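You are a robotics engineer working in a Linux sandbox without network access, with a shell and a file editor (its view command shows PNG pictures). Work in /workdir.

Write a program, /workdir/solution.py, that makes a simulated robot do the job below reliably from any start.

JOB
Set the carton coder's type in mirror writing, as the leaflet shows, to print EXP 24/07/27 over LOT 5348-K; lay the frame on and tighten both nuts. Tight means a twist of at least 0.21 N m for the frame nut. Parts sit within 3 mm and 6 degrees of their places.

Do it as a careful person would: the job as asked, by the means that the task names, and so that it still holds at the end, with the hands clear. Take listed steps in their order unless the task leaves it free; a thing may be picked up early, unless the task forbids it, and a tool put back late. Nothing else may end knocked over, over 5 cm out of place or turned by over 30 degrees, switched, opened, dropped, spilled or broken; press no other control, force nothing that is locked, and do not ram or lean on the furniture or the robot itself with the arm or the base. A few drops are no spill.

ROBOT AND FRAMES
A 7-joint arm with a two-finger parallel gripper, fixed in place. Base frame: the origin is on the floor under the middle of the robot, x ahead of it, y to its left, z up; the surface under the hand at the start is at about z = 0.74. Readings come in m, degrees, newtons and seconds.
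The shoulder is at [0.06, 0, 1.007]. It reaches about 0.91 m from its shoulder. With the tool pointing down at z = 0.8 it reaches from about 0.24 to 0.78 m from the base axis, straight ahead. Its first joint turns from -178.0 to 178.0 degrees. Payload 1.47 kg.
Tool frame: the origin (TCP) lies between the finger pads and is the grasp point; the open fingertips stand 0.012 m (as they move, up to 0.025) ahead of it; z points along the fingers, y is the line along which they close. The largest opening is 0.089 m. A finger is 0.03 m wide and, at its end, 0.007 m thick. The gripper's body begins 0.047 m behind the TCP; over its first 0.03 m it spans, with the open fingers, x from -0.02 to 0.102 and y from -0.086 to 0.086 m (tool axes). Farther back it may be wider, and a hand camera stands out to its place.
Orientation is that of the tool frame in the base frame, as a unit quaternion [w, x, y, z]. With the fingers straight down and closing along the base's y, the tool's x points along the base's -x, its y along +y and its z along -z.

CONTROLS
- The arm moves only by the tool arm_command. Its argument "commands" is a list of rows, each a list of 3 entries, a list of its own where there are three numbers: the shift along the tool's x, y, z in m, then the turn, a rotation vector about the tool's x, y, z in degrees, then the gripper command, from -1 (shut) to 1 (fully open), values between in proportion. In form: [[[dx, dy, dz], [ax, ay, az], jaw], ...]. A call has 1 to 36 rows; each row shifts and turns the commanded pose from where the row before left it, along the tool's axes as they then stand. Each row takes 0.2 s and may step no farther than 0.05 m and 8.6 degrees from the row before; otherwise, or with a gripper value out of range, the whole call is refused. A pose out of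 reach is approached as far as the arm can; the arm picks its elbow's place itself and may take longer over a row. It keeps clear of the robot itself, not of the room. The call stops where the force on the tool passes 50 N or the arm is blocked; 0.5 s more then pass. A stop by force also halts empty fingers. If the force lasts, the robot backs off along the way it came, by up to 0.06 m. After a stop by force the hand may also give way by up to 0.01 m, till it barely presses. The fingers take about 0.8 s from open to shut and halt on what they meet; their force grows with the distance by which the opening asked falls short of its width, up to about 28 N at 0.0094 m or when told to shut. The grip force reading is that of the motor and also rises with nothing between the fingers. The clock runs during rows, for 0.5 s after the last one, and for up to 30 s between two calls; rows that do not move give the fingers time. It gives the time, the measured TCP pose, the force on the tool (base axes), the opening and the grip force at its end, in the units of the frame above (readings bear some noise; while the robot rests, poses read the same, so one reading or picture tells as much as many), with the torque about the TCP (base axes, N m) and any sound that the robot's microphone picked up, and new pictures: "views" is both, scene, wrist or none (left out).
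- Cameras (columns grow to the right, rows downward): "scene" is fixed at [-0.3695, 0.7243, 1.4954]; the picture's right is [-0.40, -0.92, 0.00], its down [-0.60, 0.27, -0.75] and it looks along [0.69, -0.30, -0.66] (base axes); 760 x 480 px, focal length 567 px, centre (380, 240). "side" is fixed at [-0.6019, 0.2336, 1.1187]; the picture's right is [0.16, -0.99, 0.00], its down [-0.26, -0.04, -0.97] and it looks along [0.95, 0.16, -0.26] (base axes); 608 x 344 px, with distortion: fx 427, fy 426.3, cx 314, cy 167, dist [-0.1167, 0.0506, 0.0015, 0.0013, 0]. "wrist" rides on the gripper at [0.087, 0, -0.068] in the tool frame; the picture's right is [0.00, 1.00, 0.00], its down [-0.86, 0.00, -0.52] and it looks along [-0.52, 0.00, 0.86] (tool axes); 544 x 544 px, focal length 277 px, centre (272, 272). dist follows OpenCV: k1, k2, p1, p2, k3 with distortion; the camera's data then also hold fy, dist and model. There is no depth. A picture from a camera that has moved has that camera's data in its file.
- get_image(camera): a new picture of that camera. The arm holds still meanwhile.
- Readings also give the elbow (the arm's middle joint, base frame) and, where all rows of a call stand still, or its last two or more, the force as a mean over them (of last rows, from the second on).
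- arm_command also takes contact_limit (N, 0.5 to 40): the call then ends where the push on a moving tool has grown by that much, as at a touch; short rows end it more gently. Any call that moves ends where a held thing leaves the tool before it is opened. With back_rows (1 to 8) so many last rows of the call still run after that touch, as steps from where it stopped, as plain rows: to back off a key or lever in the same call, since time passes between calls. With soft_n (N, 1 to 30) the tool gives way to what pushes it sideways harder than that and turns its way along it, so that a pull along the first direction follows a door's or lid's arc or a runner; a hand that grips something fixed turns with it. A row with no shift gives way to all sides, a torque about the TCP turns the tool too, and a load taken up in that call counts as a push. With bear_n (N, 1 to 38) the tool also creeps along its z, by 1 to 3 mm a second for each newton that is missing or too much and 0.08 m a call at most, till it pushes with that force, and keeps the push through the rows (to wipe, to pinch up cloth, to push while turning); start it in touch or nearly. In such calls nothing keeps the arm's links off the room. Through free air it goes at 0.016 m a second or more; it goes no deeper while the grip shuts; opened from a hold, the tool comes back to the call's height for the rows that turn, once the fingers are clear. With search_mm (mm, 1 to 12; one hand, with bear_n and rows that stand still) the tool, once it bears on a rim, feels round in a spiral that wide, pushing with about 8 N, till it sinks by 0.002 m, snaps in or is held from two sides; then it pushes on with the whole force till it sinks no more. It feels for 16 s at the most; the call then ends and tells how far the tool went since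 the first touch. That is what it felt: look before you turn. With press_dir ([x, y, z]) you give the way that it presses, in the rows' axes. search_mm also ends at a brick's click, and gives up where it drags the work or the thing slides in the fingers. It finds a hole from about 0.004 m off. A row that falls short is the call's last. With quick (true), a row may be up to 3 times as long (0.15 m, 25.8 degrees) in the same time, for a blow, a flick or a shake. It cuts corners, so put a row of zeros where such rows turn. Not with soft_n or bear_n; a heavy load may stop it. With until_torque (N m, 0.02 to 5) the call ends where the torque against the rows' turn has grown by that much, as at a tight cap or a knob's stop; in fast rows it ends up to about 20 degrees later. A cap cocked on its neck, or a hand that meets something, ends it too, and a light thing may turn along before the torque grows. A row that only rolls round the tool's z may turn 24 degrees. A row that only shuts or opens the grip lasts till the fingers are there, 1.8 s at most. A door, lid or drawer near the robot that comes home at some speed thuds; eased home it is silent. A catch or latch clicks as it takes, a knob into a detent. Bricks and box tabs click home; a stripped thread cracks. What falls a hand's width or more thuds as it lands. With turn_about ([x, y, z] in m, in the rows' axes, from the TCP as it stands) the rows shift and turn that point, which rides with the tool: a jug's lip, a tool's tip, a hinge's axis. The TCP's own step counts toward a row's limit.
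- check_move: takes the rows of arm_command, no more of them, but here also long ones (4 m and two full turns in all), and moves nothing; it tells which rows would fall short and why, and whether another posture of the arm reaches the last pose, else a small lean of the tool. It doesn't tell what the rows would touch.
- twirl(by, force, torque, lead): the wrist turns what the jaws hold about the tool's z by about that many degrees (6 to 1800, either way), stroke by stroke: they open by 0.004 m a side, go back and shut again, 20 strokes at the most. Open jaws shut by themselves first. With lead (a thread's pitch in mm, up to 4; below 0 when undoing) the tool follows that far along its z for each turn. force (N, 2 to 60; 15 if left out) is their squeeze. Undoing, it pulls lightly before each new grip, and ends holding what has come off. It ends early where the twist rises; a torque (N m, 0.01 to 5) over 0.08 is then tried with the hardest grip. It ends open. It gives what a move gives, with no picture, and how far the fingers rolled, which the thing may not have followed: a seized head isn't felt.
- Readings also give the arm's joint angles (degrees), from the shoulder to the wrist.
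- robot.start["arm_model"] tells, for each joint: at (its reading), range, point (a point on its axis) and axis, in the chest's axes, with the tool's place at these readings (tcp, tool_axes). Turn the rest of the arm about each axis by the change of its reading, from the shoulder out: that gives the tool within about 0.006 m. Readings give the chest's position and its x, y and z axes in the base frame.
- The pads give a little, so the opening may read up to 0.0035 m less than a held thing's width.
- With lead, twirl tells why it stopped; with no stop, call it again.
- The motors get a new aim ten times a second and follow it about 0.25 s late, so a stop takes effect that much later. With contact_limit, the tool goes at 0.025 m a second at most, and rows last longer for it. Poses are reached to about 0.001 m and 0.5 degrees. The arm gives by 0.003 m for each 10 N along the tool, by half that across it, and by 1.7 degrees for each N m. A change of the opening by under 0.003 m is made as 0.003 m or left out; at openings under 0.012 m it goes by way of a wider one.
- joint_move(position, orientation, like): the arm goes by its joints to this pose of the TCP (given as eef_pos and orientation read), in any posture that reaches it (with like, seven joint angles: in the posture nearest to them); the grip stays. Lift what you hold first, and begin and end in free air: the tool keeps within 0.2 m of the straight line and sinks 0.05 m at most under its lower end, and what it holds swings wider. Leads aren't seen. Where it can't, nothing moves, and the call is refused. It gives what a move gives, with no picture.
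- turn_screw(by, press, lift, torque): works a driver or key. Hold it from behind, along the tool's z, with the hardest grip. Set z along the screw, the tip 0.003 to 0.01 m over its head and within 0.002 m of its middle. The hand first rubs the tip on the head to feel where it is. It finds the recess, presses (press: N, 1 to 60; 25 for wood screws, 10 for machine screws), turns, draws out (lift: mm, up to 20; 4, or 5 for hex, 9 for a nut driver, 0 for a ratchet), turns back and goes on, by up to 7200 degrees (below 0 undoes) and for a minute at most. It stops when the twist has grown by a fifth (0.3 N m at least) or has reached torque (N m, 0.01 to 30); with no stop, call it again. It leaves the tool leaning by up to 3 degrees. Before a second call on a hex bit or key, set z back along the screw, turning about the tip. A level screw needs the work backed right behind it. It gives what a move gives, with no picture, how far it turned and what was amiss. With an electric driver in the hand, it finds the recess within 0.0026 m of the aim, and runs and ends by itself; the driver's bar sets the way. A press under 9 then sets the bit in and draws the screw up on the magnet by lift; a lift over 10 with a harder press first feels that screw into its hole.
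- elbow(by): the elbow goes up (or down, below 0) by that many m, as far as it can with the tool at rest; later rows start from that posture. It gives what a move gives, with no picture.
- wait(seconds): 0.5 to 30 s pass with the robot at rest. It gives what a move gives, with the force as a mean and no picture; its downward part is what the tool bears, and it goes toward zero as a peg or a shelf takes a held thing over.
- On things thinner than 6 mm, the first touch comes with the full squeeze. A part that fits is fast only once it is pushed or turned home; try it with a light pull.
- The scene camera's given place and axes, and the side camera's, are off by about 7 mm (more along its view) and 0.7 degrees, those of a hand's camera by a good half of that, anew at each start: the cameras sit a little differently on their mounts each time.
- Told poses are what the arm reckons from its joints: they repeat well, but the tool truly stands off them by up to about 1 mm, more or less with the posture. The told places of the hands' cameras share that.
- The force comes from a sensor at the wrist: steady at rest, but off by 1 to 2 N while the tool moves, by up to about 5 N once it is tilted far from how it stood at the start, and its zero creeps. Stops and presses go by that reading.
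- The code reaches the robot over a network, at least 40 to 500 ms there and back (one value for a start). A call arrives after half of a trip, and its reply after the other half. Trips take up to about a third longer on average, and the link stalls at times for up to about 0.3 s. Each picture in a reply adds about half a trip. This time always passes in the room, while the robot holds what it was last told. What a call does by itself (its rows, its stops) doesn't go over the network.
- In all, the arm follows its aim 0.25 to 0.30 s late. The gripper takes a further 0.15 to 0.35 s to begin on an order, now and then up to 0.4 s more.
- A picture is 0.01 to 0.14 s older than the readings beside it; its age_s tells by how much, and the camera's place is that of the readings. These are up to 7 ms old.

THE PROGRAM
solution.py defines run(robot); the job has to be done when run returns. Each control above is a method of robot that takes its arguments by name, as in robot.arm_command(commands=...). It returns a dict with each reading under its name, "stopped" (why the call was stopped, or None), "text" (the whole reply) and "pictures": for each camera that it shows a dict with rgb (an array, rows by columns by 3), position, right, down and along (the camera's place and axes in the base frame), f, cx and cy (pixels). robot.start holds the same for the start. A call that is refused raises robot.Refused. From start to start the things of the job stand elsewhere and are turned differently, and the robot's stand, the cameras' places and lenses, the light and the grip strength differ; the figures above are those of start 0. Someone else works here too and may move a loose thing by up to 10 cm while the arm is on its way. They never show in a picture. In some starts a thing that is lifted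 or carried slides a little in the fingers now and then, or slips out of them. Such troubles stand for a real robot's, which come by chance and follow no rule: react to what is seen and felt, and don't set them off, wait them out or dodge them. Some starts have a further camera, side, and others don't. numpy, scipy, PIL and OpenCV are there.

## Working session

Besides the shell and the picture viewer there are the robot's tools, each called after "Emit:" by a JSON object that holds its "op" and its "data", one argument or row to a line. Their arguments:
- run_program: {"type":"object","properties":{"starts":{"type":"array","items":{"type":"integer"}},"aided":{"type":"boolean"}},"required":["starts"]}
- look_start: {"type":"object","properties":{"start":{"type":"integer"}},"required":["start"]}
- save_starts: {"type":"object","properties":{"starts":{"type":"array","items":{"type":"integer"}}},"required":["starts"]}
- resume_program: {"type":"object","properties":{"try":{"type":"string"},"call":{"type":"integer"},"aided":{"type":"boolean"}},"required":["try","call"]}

Start 0 reads:
clock: 0.0
eef_pos: [0.2523, 0.4044, 1.0907]
orientation: [0.0, 0.0, 1.0, 0.0]
force: [0.0, 0.0, 0.0]
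wrist_torque: [0.0, 0.0, 0.0]
width: 0.0887
grip_force: 0.0
joint angles: [63.3, -5.9, 1.2, 103.1, 0.1, 82.8, -115.5]
elbow: [0.0688, 0.02, 1.304]
chest position: [-0.0, -0.0001, 1.0071]
chest axes: [[1.0, 0.0, 0.0], [0.0, 1.0, 0.0], [0.0, 0.0, 1.0]]
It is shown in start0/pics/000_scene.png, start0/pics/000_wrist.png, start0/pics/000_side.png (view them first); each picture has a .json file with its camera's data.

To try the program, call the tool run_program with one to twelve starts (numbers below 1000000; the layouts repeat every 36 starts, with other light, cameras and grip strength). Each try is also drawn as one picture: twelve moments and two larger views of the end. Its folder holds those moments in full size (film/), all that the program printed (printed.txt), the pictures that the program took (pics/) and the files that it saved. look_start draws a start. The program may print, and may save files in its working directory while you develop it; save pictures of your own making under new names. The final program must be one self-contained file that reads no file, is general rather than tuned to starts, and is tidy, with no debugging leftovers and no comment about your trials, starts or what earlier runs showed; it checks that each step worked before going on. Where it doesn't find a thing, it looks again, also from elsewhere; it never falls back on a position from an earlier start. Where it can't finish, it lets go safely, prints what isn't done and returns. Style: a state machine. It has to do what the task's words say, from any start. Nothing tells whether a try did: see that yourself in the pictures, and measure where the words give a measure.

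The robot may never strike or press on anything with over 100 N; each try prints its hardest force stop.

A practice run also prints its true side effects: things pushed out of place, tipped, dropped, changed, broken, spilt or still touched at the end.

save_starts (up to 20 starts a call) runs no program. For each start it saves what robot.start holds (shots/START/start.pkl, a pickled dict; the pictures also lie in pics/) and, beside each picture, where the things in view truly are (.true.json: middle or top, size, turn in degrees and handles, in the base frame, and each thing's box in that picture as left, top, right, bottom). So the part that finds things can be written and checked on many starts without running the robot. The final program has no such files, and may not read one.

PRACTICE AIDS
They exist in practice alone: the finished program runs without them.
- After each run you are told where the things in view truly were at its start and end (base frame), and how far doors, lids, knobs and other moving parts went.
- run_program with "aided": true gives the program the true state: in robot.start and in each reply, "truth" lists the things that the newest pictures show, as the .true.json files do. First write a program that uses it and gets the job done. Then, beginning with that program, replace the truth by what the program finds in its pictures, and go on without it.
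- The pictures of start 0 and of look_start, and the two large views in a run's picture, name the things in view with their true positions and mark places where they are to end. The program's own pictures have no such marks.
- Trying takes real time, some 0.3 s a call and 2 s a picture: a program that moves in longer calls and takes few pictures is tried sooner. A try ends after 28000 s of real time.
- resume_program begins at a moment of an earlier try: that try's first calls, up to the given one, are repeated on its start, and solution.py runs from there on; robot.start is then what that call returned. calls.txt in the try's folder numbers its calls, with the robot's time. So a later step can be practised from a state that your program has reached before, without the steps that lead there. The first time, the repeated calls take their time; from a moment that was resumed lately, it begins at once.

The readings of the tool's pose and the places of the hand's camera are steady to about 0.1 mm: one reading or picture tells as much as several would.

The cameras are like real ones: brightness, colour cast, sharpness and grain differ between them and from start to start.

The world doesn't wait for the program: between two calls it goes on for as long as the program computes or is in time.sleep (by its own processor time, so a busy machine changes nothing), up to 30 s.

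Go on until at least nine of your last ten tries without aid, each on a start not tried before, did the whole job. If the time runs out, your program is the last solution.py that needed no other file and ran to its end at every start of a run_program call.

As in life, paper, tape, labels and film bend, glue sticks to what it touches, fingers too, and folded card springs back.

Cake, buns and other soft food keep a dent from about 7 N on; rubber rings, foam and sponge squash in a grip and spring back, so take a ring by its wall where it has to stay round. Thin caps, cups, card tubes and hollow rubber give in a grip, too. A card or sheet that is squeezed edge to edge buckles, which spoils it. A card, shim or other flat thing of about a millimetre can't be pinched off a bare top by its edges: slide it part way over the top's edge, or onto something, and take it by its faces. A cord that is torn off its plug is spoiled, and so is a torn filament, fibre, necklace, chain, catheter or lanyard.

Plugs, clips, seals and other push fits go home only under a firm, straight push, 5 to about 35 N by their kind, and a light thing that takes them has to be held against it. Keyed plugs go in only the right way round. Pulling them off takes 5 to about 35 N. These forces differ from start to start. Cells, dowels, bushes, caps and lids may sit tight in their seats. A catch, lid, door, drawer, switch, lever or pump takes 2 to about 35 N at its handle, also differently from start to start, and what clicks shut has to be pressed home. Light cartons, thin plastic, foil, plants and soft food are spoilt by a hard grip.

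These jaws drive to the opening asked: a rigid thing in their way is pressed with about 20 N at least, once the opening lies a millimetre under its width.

```bash
cd /workdir; ls -laR . | head -50; cat start0/pics/*.json; nproc; free -g; python3 -V
```

```text
.:
total 16
drwxr-xr-x  4 agent agent 4096 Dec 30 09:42 .
drwxr-xr-x 22 root  root  4096 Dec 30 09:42 ..
drwxr-xr-x  2 agent agent 4096 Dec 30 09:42 pics
drwxr-xr-x  3 agent agent 4096 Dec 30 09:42 start0

./pics:
total 8
drwxr-xr-x 2 agent agent 4096 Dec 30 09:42 .
drwxr-xr-x 4 agent agent 4096 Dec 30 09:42 ..

./start0:
total 12
drwxr-xr-x 3 agent agent 4096 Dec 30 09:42 .
drwxr-xr-x 4 agent agent 4096 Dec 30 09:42 ..
drwxr-xr-x 2 agent agent 4096 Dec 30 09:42 pics

./start0/pics:
total 1212
drwxr-xr-x 2 agent agent   4096 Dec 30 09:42 .
drwxr-xr-x 3 agent agent   4096 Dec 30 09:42 ..
-rw-r--r-- 1 agent agent    200 Jan  1  1970 000_scene.json
-rw-r--r-- 1 agent agent 474625 Jan  1  1970 000_scene.png
-rw-r--r-- 1 agent agent    276 Jan  1  1970 000_side.json
-rw-r--r-- 1 agent agent 260780 Jan  1  1970 000_side.png
-rw-r--r-- 1 agent agent    195 Jan  1  1970 000_wrist.json
-rw-r--r-- 1 agent agent 483022 Jan  1  1970 000_wrist.png
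{"position": [-0.3695, 0.7243, 1.4954], "right": [-0.4029, -0.9152, 0.0], "down": [-0.6027, 0.2653, -0.7526], "along": [0.6888, -0.3032, -0.6585], "f": 567.2, "cx": 380.0, "cy": 240.0, "age_s": 0.059}{"position": [-0.6019, 0.2336, 1.1187], "right": [0.1608, -0.987, 0.0], "down": [-0.2574, -0.0419, -0.9654], "along": [0.9528, 0.1552, -0.2608], "f": 427.0, "cx": 314.0, "cy": 167.0, "fy": 426.3, "dist": [-0.1167, 0.0506, 0.0015, 0.0013, 0], "model": "radial", "age_s": 0.058}{"position": [0.1659, 0.4048, 1.1591], "right": [-0.0008, 1.0, 0.0008], "down": [0.8556, 0.0004, 0.5177], "along": [0.5177, 0.0011, -0.8556], "f": 277.4, "cx": 272.0, "cy": 272.0, "age_s": 0.033}2
               total        used        free      shared  buff/cache   available
Mem:               3           0           3           0           0           3
Swap:              0           0           0
Python 3.13.15
```

View /workdir/start0/pics/000_scene.png

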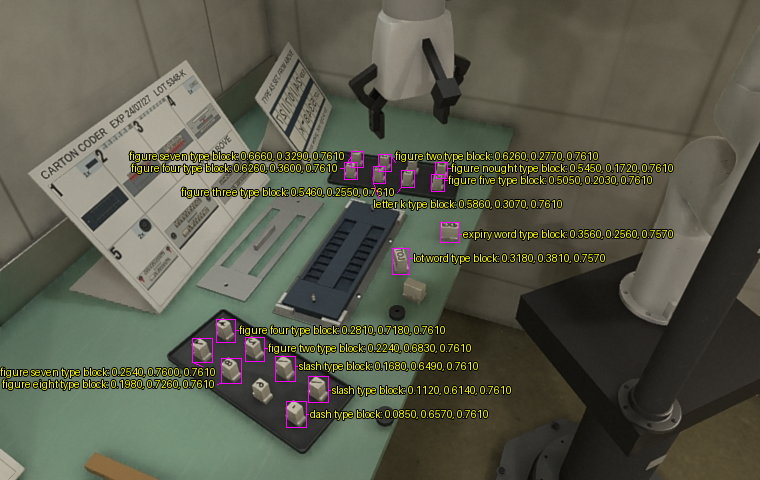

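View /workdir/start0/pics/000_wrist.png

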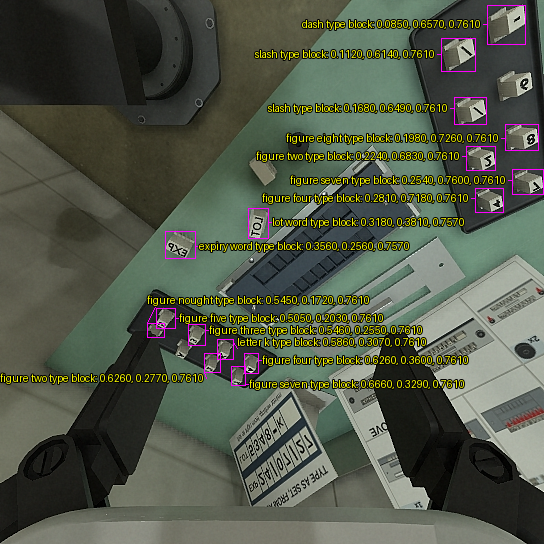

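View /workdir/start0/pics/000_side.png

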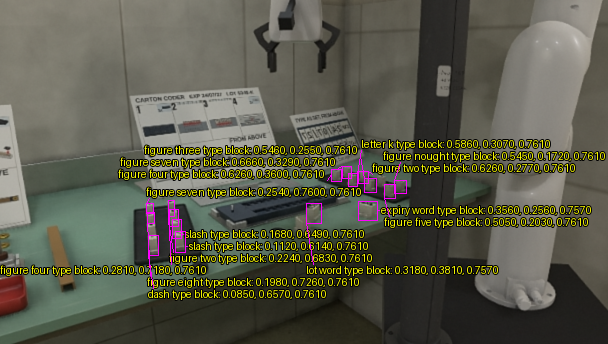

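Emit:
{"op": "save_starts", "data": {
  "starts": [0,1,2,3,4,5,6,7,8,9,10,11,12,13,14,15,16,17,18,19]
}}

```text
shots/0: start.pkl, pics/000_scene.true.json, pics/000_wrist.true.json, pics/000_side.true.json
shots/1: start.pkl, pics/000_scene.true.json, pics/000_wrist.true.json, pics/000_side.true.json
shots/2: start.pkl, pics/000_scene.true.json, pics/000_wrist.true.json, pics/000_side.true.json
shots/3: start.pkl, pics/000_scene.true.json, pics/000_wrist.true.json, pics/000_side.true.json
shots/4: start.pkl, pics/000_scene.true.json, pics/000_wrist.true.json, pics/000_side.true.json
shots/5: start.pkl, pics/000_scene.true.json, pics/000_wrist.true.json, pics/000_side.true.json
shots/6: start.pkl, pics/000_scene.true.json, pics/000_wrist.true.json, pics/000_side.true.json
shots/7: start.pkl, pics/000_scene.true.json, pics/000_wrist.true.json, pics/000_side.true.json
shots/8: start.pkl, pics/000_scene.true.json, pics/000_wrist.true.json, pics/000_side.true.json
shots/9: start.pkl, pics/000_scene.true.json, pics/000_wrist.true.json, pics/000_side.true.json
shots/10: start.pkl, pics/000_scene.true.json, pics/000_wrist.true.json, pics/000_side.true.json
shots/11: start.pkl, pics/000_scene.true.json, pics/000_wrist.true.json, pics/000_side.true.json
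shots/12: start.pkl, pics/000_scene.true.json, pics/000_wrist.true.json, pics/000_side.true.json
shots/13: start.pkl, pics/000_scene.true.json, pics/000_wrist.true.json, pics/000_side.true.json
shots/14: start.pkl, pics/000_scene.true.json, pics/000_wrist.true.json, pics/000_side.true.json
shots/15: start.pkl, pics/000_scene.true.json, pics/000_wrist.true.json, pics/000_side.true.json
shots/16: start.pkl, pics/000_scene.true.json, pics/000_wrist.true.json, pics/000_side.true.json
shots/17: start.pkl, pics/000_scene.true.json, pics/000_wrist.true.json, pics/000_side.true.json
shots/18: start.pkl, pics/000_scene.true.json, pics/000_wrist.true.json, pics/000_side.true.json
shots/19: start.pkl, pics/000_scene.true.json, pics/000_wrist.true.json, pics/000_side.true.json
```

Emit:
{"op": "save_starts", "data": {
  "starts": [20,21,22,23,24,25,26,27,28,29,30,31,32,33,34,35]
}}

```text
shots/20: start.pkl, pics/000_scene.true.json, pics/000_wrist.true.json, pics/000_side.true.json
shots/21: start.pkl, pics/000_scene.true.json, pics/000_wrist.true.json, pics/000_side.true.json
shots/22: start.pkl, pics/000_scene.true.json, pics/000_wrist.true.json, pics/000_side.true.json
shots/23: start.pkl, pics/000_scene.true.json, pics/000_wrist.true.json, pics/000_side.true.json
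shots/24: start.pkl, pics/000_scene.true.json, pics/000_wrist.true.json, pics/000_side.true.json
shots/25: start.pkl, pics/000_scene.true.json, pics/000_wrist.true.json, pics/000_side.true.json
shots/26: start.pkl, pics/000_scene.true.json, pics/000_wrist.true.json, pics/000_side.true.json
shots/27: start.pkl, pics/000_scene.true.json, pics/000_wrist.true.json, pics/000_side.true.json
shots/28: start.pkl, pics/000_scene.true.json, pics/000_wrist.true.json, pics/000_side.true.json
shots/29: start.pkl, pics/000_scene.true.json, pics/000_wrist.true.json, pics/000_side.true.json
shots/30: start.pkl, pics/000_scene.true.json, pics/000_wrist.true.json, pics/000_side.true.json
shots/31: start.pkl, pics/000_scene.true.json, pics/000_wrist.true.json, pics/000_side.true.json
shots/32: start.pkl, pics/000_scene.true.json, pics/000_wrist.true.json, pics/000_side.true.json
shots/33: start.pkl, pics/000_scene.true.json, pics/000_wrist.true.json, pics/000_side.true.json
shots/34: start.pkl, pics/000_scene.true.json, pics/000_wrist.true.json, pics/000_side.true.json
shots/35: start.pkl, pics/000_scene.true.json, pics/000_wrist.true.json, pics/000_side.true.json
```

```bash
cd /workdir; ls shots/0 shots/0/pics; cat shots/0/pics/000_scene.true.json; echo; cat shots/0/pics/000_wrist.true.json | head -c 1500; python3 -c "
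import pickle
d=pickle.load(open('shots/0/start.pkl','rb'))
for k,v in d.items():
    if k!='pictures': print(k, repr(v))
for k,v in d['pictures'].items(): print(k,{a:(b if a!='rgb' else b.shape) for a,b in v.items()})
"; pip list 2>/dev/null; which gcc g++ cc
```

```text
shots/0:
pics
start.pkl

shots/0/pics:
000_scene.json
000_scene.png
000_scene.true.json
000_side.json
000_side.png
000_side.true.json
000_wrist.json
000_wrist.png
000_wrist.true.json
{"time_s": 0.0, "things": [{"name": "expiry word type block", "centre": [0.356, 0.256, 0.757], "size": [0.034, 0.026, 0.033], "yaw": 60.0, "tilt": 0, "foot_top_z": [0.74, 0.773], "box": [440, 222, 459, 242]}, {"name": "figure two type block", "centre": [0.626, 0.277, 0.761], "size": [0.015, 0.026, 0.033], "yaw": -38.0, "tilt": 0, "foot_top_z": [0.744, 0.777], "box": [378, 154, 391, 171]}, {"name": "figure four type block", "centre": [0.626, 0.36, 0.761], "size": [0.015, 0.026, 0.033], "yaw": -38.0, "tilt": 0, "foot_top_z": [0.744, 0.777], "box": [344, 162, 357, 179]}, {"name": "slash type block", "centre": [0.168, 0.649, 0.761], "size": [0.015, 0.026, 0.033], "yaw": -59.0, "tilt": 0, "foot_top_z": [0.744, 0.777], "box": [275, 356, 295, 381]}, {"name": "figure nought type block", "centre": [0.545, 0.172, 0.761], "size": [0.015, 0.026, 0.033], "yaw": -38.0, "tilt": 0, "foot_top_z": [0.744, 0.777], "box": [435, 162, 447, 178]}, {"name": "figure seven type block", "centre": [0.254, 0.76, 0.761], "size": [0.015, 0.026, 0.033], "yaw": -59.0, "tilt": 0, "foot_top_z": [0.744, 0.777], "box": [192, 338, 212, 362]}, {"name": "slash type block", "centre": [0.112, 0.614, 0.761], "size": [0.015, 0.026, 0.033], "yaw": -59.0, "tilt": 0, "foot_top_z": [0.744, 0.777], "box": [308, 376, 328, 402]}, {"name": "figure two type block", "centre":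 [0.224, 0.683, 0.761], "size": [0.015, 0.026, 0.033], "yaw": -59.0, "tilt": 0, "foot_top_z": [0.744, 0.777], "box": [245, 337, 264, 361]}, {"name": "figure seven type block", "centre": [0.666, 0.329, 0.761], "size": [0.015, 0.026, 0.033], "yaw": -38.0, "tilt": 0, "foot_top_z": [0.744, 0.777], "box": [351, 151, 363, 167]}, {"name": "lot word type block", "centre": [0.318, 0.381, 0.757], "size": [0.034, 0.026, 0.033], "yaw": 167.0, "tilt": 0, "foot_top_z": [0.74, 0.773], "box": [392, 248, 409, 274]}, {"name": "figure five type block", "centre": [0.505, 0.203, 0.761], "size": [0.015, 0.026, 0.033], "yaw": -38.0, "tilt": 0, "foot_top_z": [0.744, 0.777], "box": [431, 174, 444, 191]}, {"name": "figure three type block", "centre": [0.546, 0.255, 0.761], "size": [0.015, 0.026, 0.033], "yaw": -38.0, "tilt": 0, "foot_top_z": [0.744, 0.777], "box": [401, 170, 414, 187]}, {"name": "figure four type block", "centre": [0.281, 0.718, 0.761], "size": [0.015, 0.026, 0.033], "yaw": -59.0, "tilt": 0, "foot_top_z": [0.744, 0.777], "box": [216, 319, 235, 342]}, {"name": "figure eight type block", "centre": [0.198, 0.726, 0.761], "size": [0.015, 0.026, 0.033], "yaw": -59.0, "tilt": 0, "foot_top_z": [0.744, 0.777], "box": [221, 358, 241, 383]}, {"name": "dash type block", "centre": [0.085, 0.657, 0.761], "size": [0.015, 0.026, 0.033], "yaw": -59.0, "tilt": 0, "foot_top_z": [0.744, 0.777], "box": [286, 401, 306, 427]}, {"name": "letter k type block", "centre": [0.586, 0.307, 0.761], "size": [0.015, 0.026, 0.033], "yaw": -38.0, "tilt": 0, "foot_top_z": [0.744, 0.777], "box": [373, 166, 385, 183]}]}
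{"time_s": 0.0, "things": [{"name": "expiry word type block", "centre": [0.356, 0.256, 0.757], "size": [0.034, 0.026, 0.033], "yaw": 60.0, "tilt": 0, "foot_top_z": [0.74, 0.773], "box": [165, 231, 195, 258]}, {"name": "figure two type block", "centre": [0.626, 0.277, 0.761], "size": [0.015, 0.026, 0.033], "yaw": -38.0, "tilt": 0, "foot_top_z": [0.744, 0.777], "box": [204, 353, 220, 372]}, {"name": "figure four type block", "centre": [0.626, 0.36, 0.761], "size": [0.015, 0.026, 0.033], "yaw": -38.0, "tilt": 0, "foot_top_z": [0.744, 0.777], "box": [244, 353, 258, 373]}, {"name": "slash type block", "centre": [0.168, 0.649, 0.761], "size": [0.015, 0.026, 0.033], "yaw": -59.0, "tilt": 0, "foot_top_z": [0.744, 0.777], "box": [454, 97, 486, 124]}, {"name": "figure nought type block", "centre": [0.545, 0.172, 0.761], "size": [0.015, 0.026, 0.033], "yaw": -38.0, "tilt": 0, "foot_top_z": [0.744, 0.777], "box": [147, 323, 164, 337]}, {"name": "figure seven type block", "centre": [0.254, 0.76, 0.761], "size": [0.015, 0.026, 0.033], "yaw": -59.0, "tilt": 0, "foot_top_z": [0.744, 0.777], "box": [512, 169, 543, 194]}, {"name": "slash type block", "centre": [0.112, 0.614, 0.761], "size": [0.015, 0.026, 0.033], "yaw": -59.0, "tilt": 0, "foot_top_z": [0.744, 0.777], "box": [441, 38, 475, 71]}, {"name": "figure two type block", "centre": [0.224, 0.683, 0.761], "size": [0.015, 0.026, 0.033], "yaw": -59.0, "tilt": 0, "foot_top_z": [0.744, 0.777], "box": [466, 146, 495, 170]}, {"name": "figure sestopped None
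text 'clock: 0.0\neef_pos: [0.2523, 0.4044, 1.0907]\norientation: [0.0, 0.0, 1.0, 0.0]\nforce: [0.0, 0.0, 0.0]\nwrist_torque: [0.0, 0.0, 0.0]\nwidth: 0.0887\ngrip_force: 0.0\njoint angles: [63.3, -5.9, 1.2, 103.1, 0.1, 82.8, -115.5]\nelbow: [0.0688, 0.02, 1.304]\nchest position: [-0.0, -0.0001, 1.0071]\nchest axes: [[1.0, 0.0, 0.0], [0.0, 1.0, 0.0], [0.0, 0.0, 1.0]]'
clock 0.0
eef_pos [0.2523, 0.4044, 1.0907]
orientation [0.0, 0.0, 1.0, 0.0]
force [0.0, 0.0, 0.0]
wrist_torque [0.0, 0.0, 0.0]
width 0.0887
grip_force 0.0
joint angles [63.3, -5.9, 1.2, 103.1, 0.1, 82.8, -115.5]
elbow [0.0688, 0.02, 1.304]
chest position [-0.0, -0.0001, 1.0071]
chest axes [[1.0, 0.0, 0.0], [0.0, 1.0, 0.0], [0.0, 0.0, 1.0]]
arm_model {'at': [63.3, -5.87, 1.21, 103.06, 0.12, 82.81, -115.51], 'range': [[-175.0, 175.0], [-116.0, 118.0], [-175.0, 175.0], [-3.0, 181.0], [-175.0, 175.0], [-95.0, 178.0], [-175.0, 175.0]], 'point': [[0.06, 0.0, 0.0], [0.06, 0.0, 0.0], [0.0465, -0.0268, 0.2915], [0.069, 0.0204, 0.2968], [0.2194, 0.3359, 0.3309], [0.2194, 0.3359, 0.3309], [0.2521, 0.4044, 0.2338]], 'axis': [[0.0, 0.0, 1.0], [-0.8934, 0.4494, 0.0], [-0.046, -0.0914, 0.9948], [-0.9026, 0.4305, -0.0022], [0.4273, 0.8954, -0.1252], [-0.9025, 0.4307, -0.0002], [0.0001, -0.0001, -1.0]], 'slides': [False, False, False, False, False, False, False], 'tcp': [0.2522, 0.4044, 0.0841], 'tool_axes': [[-1.0, 0.0, -0.0001], [0.0, 1.0, -0.0001], [0.0001, -0.0001, -1.0]]}
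scene {'position': array([-0.3695,  0.7243,  1.4954]), 'right': array([-0.4029, -0.9152,  0.    ]), 'down': array([-0.6027,  0.2653, -0.7526]), 'along': array([ 0.6888, -0.3032, -0.6585]), 'f': 567.2, 'cx': 380.0, 'cy': 240.0, 'age_s': 0.059, 'rgb': (480, 760, 3)}
wrist {'position': array([0.1659, 0.4048, 1.1591]), 'right': array([-8.e-04,  1.e+00,  8.e-04]), 'down': array([8.556e-01, 4.000e-04, 5.177e-01]), 'along': array([ 0.5177,  0.0011, -0.8556]), 'f': 277.4, 'cx': 272.0, 'cy': 272.0, 'age_s': 0.033, 'rgb': (544, 544, 3)}
side {'position': array([-0.6019,  0.2336,  1.1187]), 'right': array([ 0.1608, -0.987 ,  0.    ]), 'down': array([-0.2574, -0.0419, -0.9654]), 'along': array([ 0.9528,  0.1552, -0.2608]), 'f': 427.0, 'cx': 314.0, 'cy': 167.0, 'fy': 426.3, 'dist': array([-0.1167,  0.0506,  0.0015,  0.0013,  0.    ]), 'model': 'radial', 'age_s': 0.058, 'rgb': (344, 608, 3)}which: no gcc in (/usr/local/sbin:/usr/local/bin:/usr/sbin:/usr/bin:/sbin:/bin)
which: no g++ in (/usr/local/sbin:/usr/local/bin:/usr/sbin:/usr/bin:/sbin:/bin)
which: no cc in (/usr/local/sbin:/usr/local/bin:/usr/sbin:/usr/bin:/sbin:/bin)
```

View /workdir/shots/0/pics/000_scene.png

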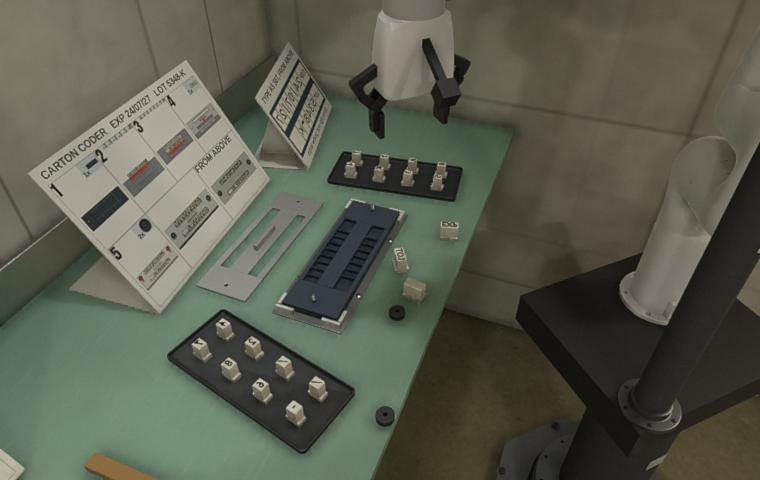

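```bash
cd /workdir; mkdir -p tmp; cat > tmp/mont.py <<'E'
import sys,cv2,numpy as np
def mont(files,cols,out,scale=1):
    ims=[cv2.imread(f) for f in files]
    ims=[cv2.resize(i,None,fx=scale,fy=scale,interpolation=cv2.INTER_AREA if scale<1 else cv2.INTER_CUBIC) for i in ims]
    h=max(i.shape[0] for i in ims);w=max(i.shape[1] for i in ims)
    rows=(len(ims)+cols-1)//cols
    M=np.zeros((rows*h,cols*w,3),np.uint8)
    for k,i in enumerate(ims):
        M[k//cols*h:k//cols*h+i.shape[0],k%cols*w:k%cols*w+i.shape[1]]=i
    cv2.imwrite(out,M)
if __name__=='__main__':
    mont(sys.argv[4:],int(sys.argv[2]),sys.argv[1],float(sys.argv[3]))
E
python3 tmp/mont.py tmp/m1.png 3 0.85 $(for i in 1 2 3 4 5 6 7 8 9; do echo shots/$i/pics/000_scene.png; done)
python3 tmp/mont.py tmp/m2.png 3 1 $(for i in 1 2 3 4 5 6 7 8 9; do echo shots/$i/pics/000_wrist.png; done)
python3 -c "
import pickle,json
for s in range(36):
    d=pickle.load(open(f'shots/{s}/start.pkl','rb'))
    t=json.load(open(f'shots/{s}/pics/000_scene.true.json'))['things']
    import numpy as np
    c=np.array([x['centre'] for x in t])
    print(s,d['eef_pos'],d['orientation'],d['chest position'],d['joint angles'],len(t),c[:,2].min(),np.hypot(c[:,0],c[:,1]).min().round(2),np.hypot(c[:,0],c[:,1]).max().round(2),d['pictures']['wrist']['f'],d['pictures']['wrist']['rgb'].shape, list(d['pictures']))
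"
```

```text
0 [0.2523, 0.4044, 1.0907] [0.0, 0.0, 1.0, 0.0] [-0.0, -0.0001, 1.0071] [63.3, -5.9, 1.2, 103.1, 0.1, 82.8, -115.5] 16 0.757 0.44 0.8 277.4 (544, 544, 3) ['scene', 'wrist', 'side']
1 [0.4482, -0.1176, 1.0277] [0.0, -0.001, 1.0, -0.001] [-0.0001, -0.0, 1.0069] [-102.4, -46.3, 62.2, 118.6, 39.8, 87.9, 128.5] 16 0.757 0.42 0.75 277.4 (544, 544, 3) ['scene', 'wrist', 'side']
2 [0.3783, 0.1016, 1.066] [0.0, 0.002, 1.0, 0.0] [0.0, -0.0001, 1.0069] [65.7, -36.6, -34.7, 126.3, -19.9, 85.4, -141.5] 16 0.757 0.37 0.72 277.4 (544, 544, 3) ['scene', 'wrist', 'side']
3 [0.2251, -0.3222, 1.0447] [0.0, 0.001, 1.0, 0.0] [0.0001, -0.0, 1.0069] [-61.5, -22.8, -1.1, 126.5, -0.4, 76.3, 117.7] 16 0.757 0.33 0.72 277.4 (544, 544, 3) ['scene', 'wrist', 'side']
4 [0.2762, 0.3629, 1.0633] [0.0, 0.0, 1.0, 0.0] [0.0002, -0.0001, 1.0071] [59.1, -11.1, 0.1, 112.9, 0.0, 78.1, -120.8] 16 0.757 0.49 0.8 277.4 (544, 544, 3) ['scene', 'wrist', 'side']
5 [0.4571, -0.0748, 1.0344] [0.0, 0.0, 1.0, 0.0] [-0.0001, -0.0001, 1.0067] [-96.8, -47.1, 61.5, 117.9, 40.1, 89.5, 134.1] 16 0.757 0.35 0.71 277.4 (544, 544, 3) ['scene', 'wrist', 'side']
6 [0.2523, 0.3764, 1.0119] [0.0, 0.0, 1.0, 0.0] [-0.0001, 0.0001, 1.007] [62.8, -10.4, 0.1, 120.7, 0.0, 69.8, -117.0] 16 0.757 0.43 0.75 277.4 (544, 544, 3) ['scene', 'wrist', 'side']
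7 [-0.0183, 0.3767, 1.061] [0.0, 0.001, 1.0, 0.0] [-0.0001, -0.0003, 1.0069] [100.4, -18.4, 1.2, 120.1, 0.4, 78.3, -78.5] 16 0.757 0.38 0.71 277.4 (544, 544, 3) ['scene', 'wrist', 'side']
8 [0.4601, -0.0503, 1.0845] [0.0, 0.0, 1.0, 0.0] [-0.0, 0.0002, 1.0069] [-95.3, -45.6, 58.5, 109.9, 37.8, 96.5, 138.5] 16 0.757 0.47 0.82 277.4 (544, 544, 3) ['scene', 'wrist', 'side']
9 [-0.0152, 0.5253, 0.9947] [0.0, 0.0, 1.0, 0.0] [0.0002, 0.0, 1.007] [97.8, 10.7, 0.3, 99.2, -0.1, 70.1, -81.8] 16 0.757 0.4 0.82 277.4 (544, 544, 3) ['scene', 'wrist', 'side']
10 [0.4164, 0.2006, 1.0472] [-0.001, 0.0, 1.0, -0.001] [-0.0, -0.0003, 1.0069] [62.2, -15.7, -28.8, 117.8, -7.7, 76.3, -143.8] 16 0.757 0.4 0.81 277.4 (544, 544, 3) ['scene', 'wrist', 'side']
11 [0.2803, 0.2921, 1.0435] [0.0, 0.0, 1.0, 0.0] [-0.0001, -0.0001, 1.007] [52.4, -22.0, 0.5, 126.1, 0.2, 76.0, -127.2] 16 0.757 0.41 0.79 277.4 (544, 544, 3) ['scene', 'wrist', 'side']
12 [0.384, 0.2585, 1.0801] [-0.001, 0.0, 1.0, 0.004] [0.0001, -0.0002, 1.0069] [42.7, -12.7, -3.8, 111.8, -0.4, 80.6, -141.0] 16 0.757 0.38 0.74 277.4 (544, 544, 3) ['scene', 'wrist', 'side']
13 [0.3863, 0.3687, 1.0865] [0.0, 0.0, 1.0, 0.0] [-0.0, 0.0002, 1.0069] [48.4, 2.9, 0.1, 94.0, 0.0, 83.2, -131.5] 16 0.757 0.48 0.79 277.4 (544, 544, 3) ['scene', 'wrist', 'side']
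14 [0.4826, -0.2286, 1.0045] [0.0, 0.0, 1.0, 0.0] [-0.0001, -0.0001, 1.0072] [-27.3, 0.8, -1.1, 109.8, 0.0, 69.4, 151.6] 16 0.757 0.38 0.72 277.4 (544, 544, 3) ['scene', 'wrist', 'side']
15 [0.3465, 0.143, 1.017] [0.0, 0.001, 1.0, 0.0] [0.0001, -0.0, 1.0071] [57.3, -34.7, -24.4, 136.9, -14.1, 75.7, -139.6] 16 0.757 0.39 0.75 277.4 (544, 544, 3) ['scene', 'wrist', 'side']
16 [0.3994, 0.2661, 1.0427] [0.001, 0.0, 1.0, 0.0] [-0.0003, -0.0001, 1.007] [39.0, -9.4, -0.8, 114.6, -0.2, 74.7, -141.7] 16 0.757 0.38 0.71 277.4 (544, 544, 3) ['scene', 'wrist', 'side']
17 [0.1406, 0.4937, 0.9976] [0.0, -0.001, 1.0, 0.0] [0.0001, -0.0001, 1.007] [80.5, 4.8, 0.3, 106.2, -0.1, 69.0, -99.3] 16 0.757 0.45 0.8 277.4 (544, 544, 3) ['scene', 'wrist', 'side']
18 [0.4414, 0.1382, 1.0288] [0.001, 0.0, 1.0, 0.0] [-0.0002, -0.0001, 1.0068] [94.0, -33.7, -59.0, 119.9, -28.9, 80.4, -134.9] 16 0.757 0.33 0.73 277.4 (544, 544, 3) ['scene', 'wrist', 'side']
19 [0.3912, -0.2471, 1.0604] [0.0, 0.0, 1.0, 0.0] [0.0002, 0.0001, 1.0069] [-39.6, -12.8, 2.5, 115.1, 0.6, 77.7, 142.7] 16 0.757 0.31 0.68 277.4 (544, 544, 3) ['scene', 'wrist', 'side']
20 [0.4218, -0.1912, 1.0385] [-0.001, -0.001, 1.0, 0.0] [-0.0001, 0.0001, 1.0071] [-41.1, -13.8, 11.8, 119.2, 2.9, 74.4, 149.5] 16 0.757 0.36 0.71 277.4 (544, 544, 3) ['scene', 'wrist', 'side']
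21 [0.1424, 0.3823, 1.0492] [0.0, 0.0, 1.0, 0.0] [0.0001, -0.0, 1.0071] [78.3, -17.1, -0.4, 120.9, -0.1, 76.2, -102.1] 16 0.757 0.38 0.7 277.4 (544, 544, 3) ['scene', 'wrist', 'side']
22 [0.1595, 0.3767, 1.0859] [0.0, -0.001, 1.0, 0.0] [-0.0001, 0.0, 1.0071] [75.6, -17.1, -0.3, 114.9, -0.1, 82.2, -104.7] 16 0.757 0.36 0.74 277.4 (544, 544, 3) ['scene', 'wrist', 'side']
23 [0.1118, 0.4346, 0.9913] [0.0, 0.0, 1.0, 0.0] [-0.0, -0.0, 1.007] [81.1, -6.9, 2.1, 120.6, 0.3, 66.4, -97.0] 16 0.757 0.37 0.77 277.4 (544, 544, 3) ['scene', 'wrist', 'side']
24 [0.3544, 0.3967, 1.0699] [0.0, 0.0, 1.0, 0.0] [0.0, -0.0001, 1.007] [51.1, 3.0, 2.4, 96.5, -0.1, 80.5, -126.5] 16 0.757 0.44 0.82 277.4 (544, 544, 3) ['scene', 'wrist', 'side']
25 [0.4365, 0.3075, 1.0493] [0.0, -0.001, 1.0, 0.0] [-0.0, 0.0001, 1.007] [37.0, 1.3, 2.2, 101.9, -0.1, 76.9, -140.8] 16 0.757 0.47 0.78 277.4 (544, 544, 3) ['scene', 'wrist', 'side']
26 [0.4349, 0.0486, 1.0537] [0.0, 0.001, 1.0, -0.001] [-0.0, -0.0001, 1.0071] [83.1, -42.9, -53.9, 120.0, -33.5, 89.0, -141.1] 16 0.757 0.39 0.78 277.4 (544, 544, 3) ['scene', 'wrist', 'side']
27 [-0.001, 0.4461, 1.0135] [0.0, 0.0, 1.0, 0.0] [0.0002, -0.0, 1.0069] [96.7, -5.2, 1.1, 115.0, 0.1, 70.2, -82.2] 16 0.757 0.42 0.81 277.4 (544, 544, 3) ['scene', 'wrist', 'side']
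28 [0.3926, 0.2936, 1.0786] [0.0, 0.0, 1.0, 0.0] [-0.0001, -0.0001, 1.0069] [41.9, -6.8, -0.5, 106.1, 0.0, 80.7, -138.6] 16 0.757 0.28 0.69 277.4 (544, 544, 3) ['scene', 'wrist', 'side']
29 [0.4654, 0.0978, 1.0224] [0.001, -0.001, 1.0, 0.0] [0.0002, -0.0001, 1.0069] [92.9, -34.8, -63.3, 118.5, -31.2, 80.3, -140.0] 16 0.757 0.4 0.75 277.4 (544, 544, 3) ['scene', 'wrist', 'side']
30 [0.358, -0.3378, 1.0289] [0.0, 0.0, 1.0, 0.0] [0.0001, -0.0001, 1.007] [-47.0, -5.4, -1.5, 112.8, -0.2, 72.7, 131.5] 16 0.757 0.36 0.68 277.4 (544, 544, 3) ['scene', 'wrist', 'side']
31 [0.1362, 0.4875, 1.0231] [0.0, 0.001, 1.0, 0.001] [-0.0001, 0.0001, 1.0071] [80.7, 2.8, 0.5, 104.4, 0.0, 72.7, -98.7] 16 0.757 0.43 0.79 277.4 (544, 544, 3) ['scene', 'wrist', 'side']
32 [0.1087, 0.4497, 1.027] [0.0, -0.001, 1.0, 0.0] [0.0, -0.0001, 1.0068] [83.7, -5.1, 0.1, 112.7, 0.0, 72.3, -96.3] 16 0.757 0.42 0.81 277.4 (544, 544, 3) ['scene', 'wrist', 'side']
33 [0.4126, 0.3392, 1.0408] [0.0, 0.0, 1.0, 0.0] [-0.0, -0.0001, 1.0068] [42.2, 1.9, 1.7, 102.6, -0.1, 75.5, -136.1] 16 0.757 0.43 0.7 277.4 (544, 544, 3) ['scene', 'wrist', 'side']
34 [-0.0314, 0.3665, 1.002] [0.0, 0.0, 1.0, 0.0] [0.0, 0.0001, 1.0069] [103.7, -19.0, 0.3, 130.3, 0.1, 68.7, -76.0] 16 0.757 0.37 0.78 277.4 (544, 544, 3) ['scene', 'wrist', 'side']
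35 [0.1742, 0.4621, 1.0569] [0.0, 0.0, 1.0, 0.0] [-0.0001, -0.0001, 1.0072] [75.4, -0.7, 0.7, 102.9, 0.0, 77.8, -103.9] 16 0.757 0.45 0.84 277.4 (544, 544, 3) ['scene', 'wrist', 'side']
```

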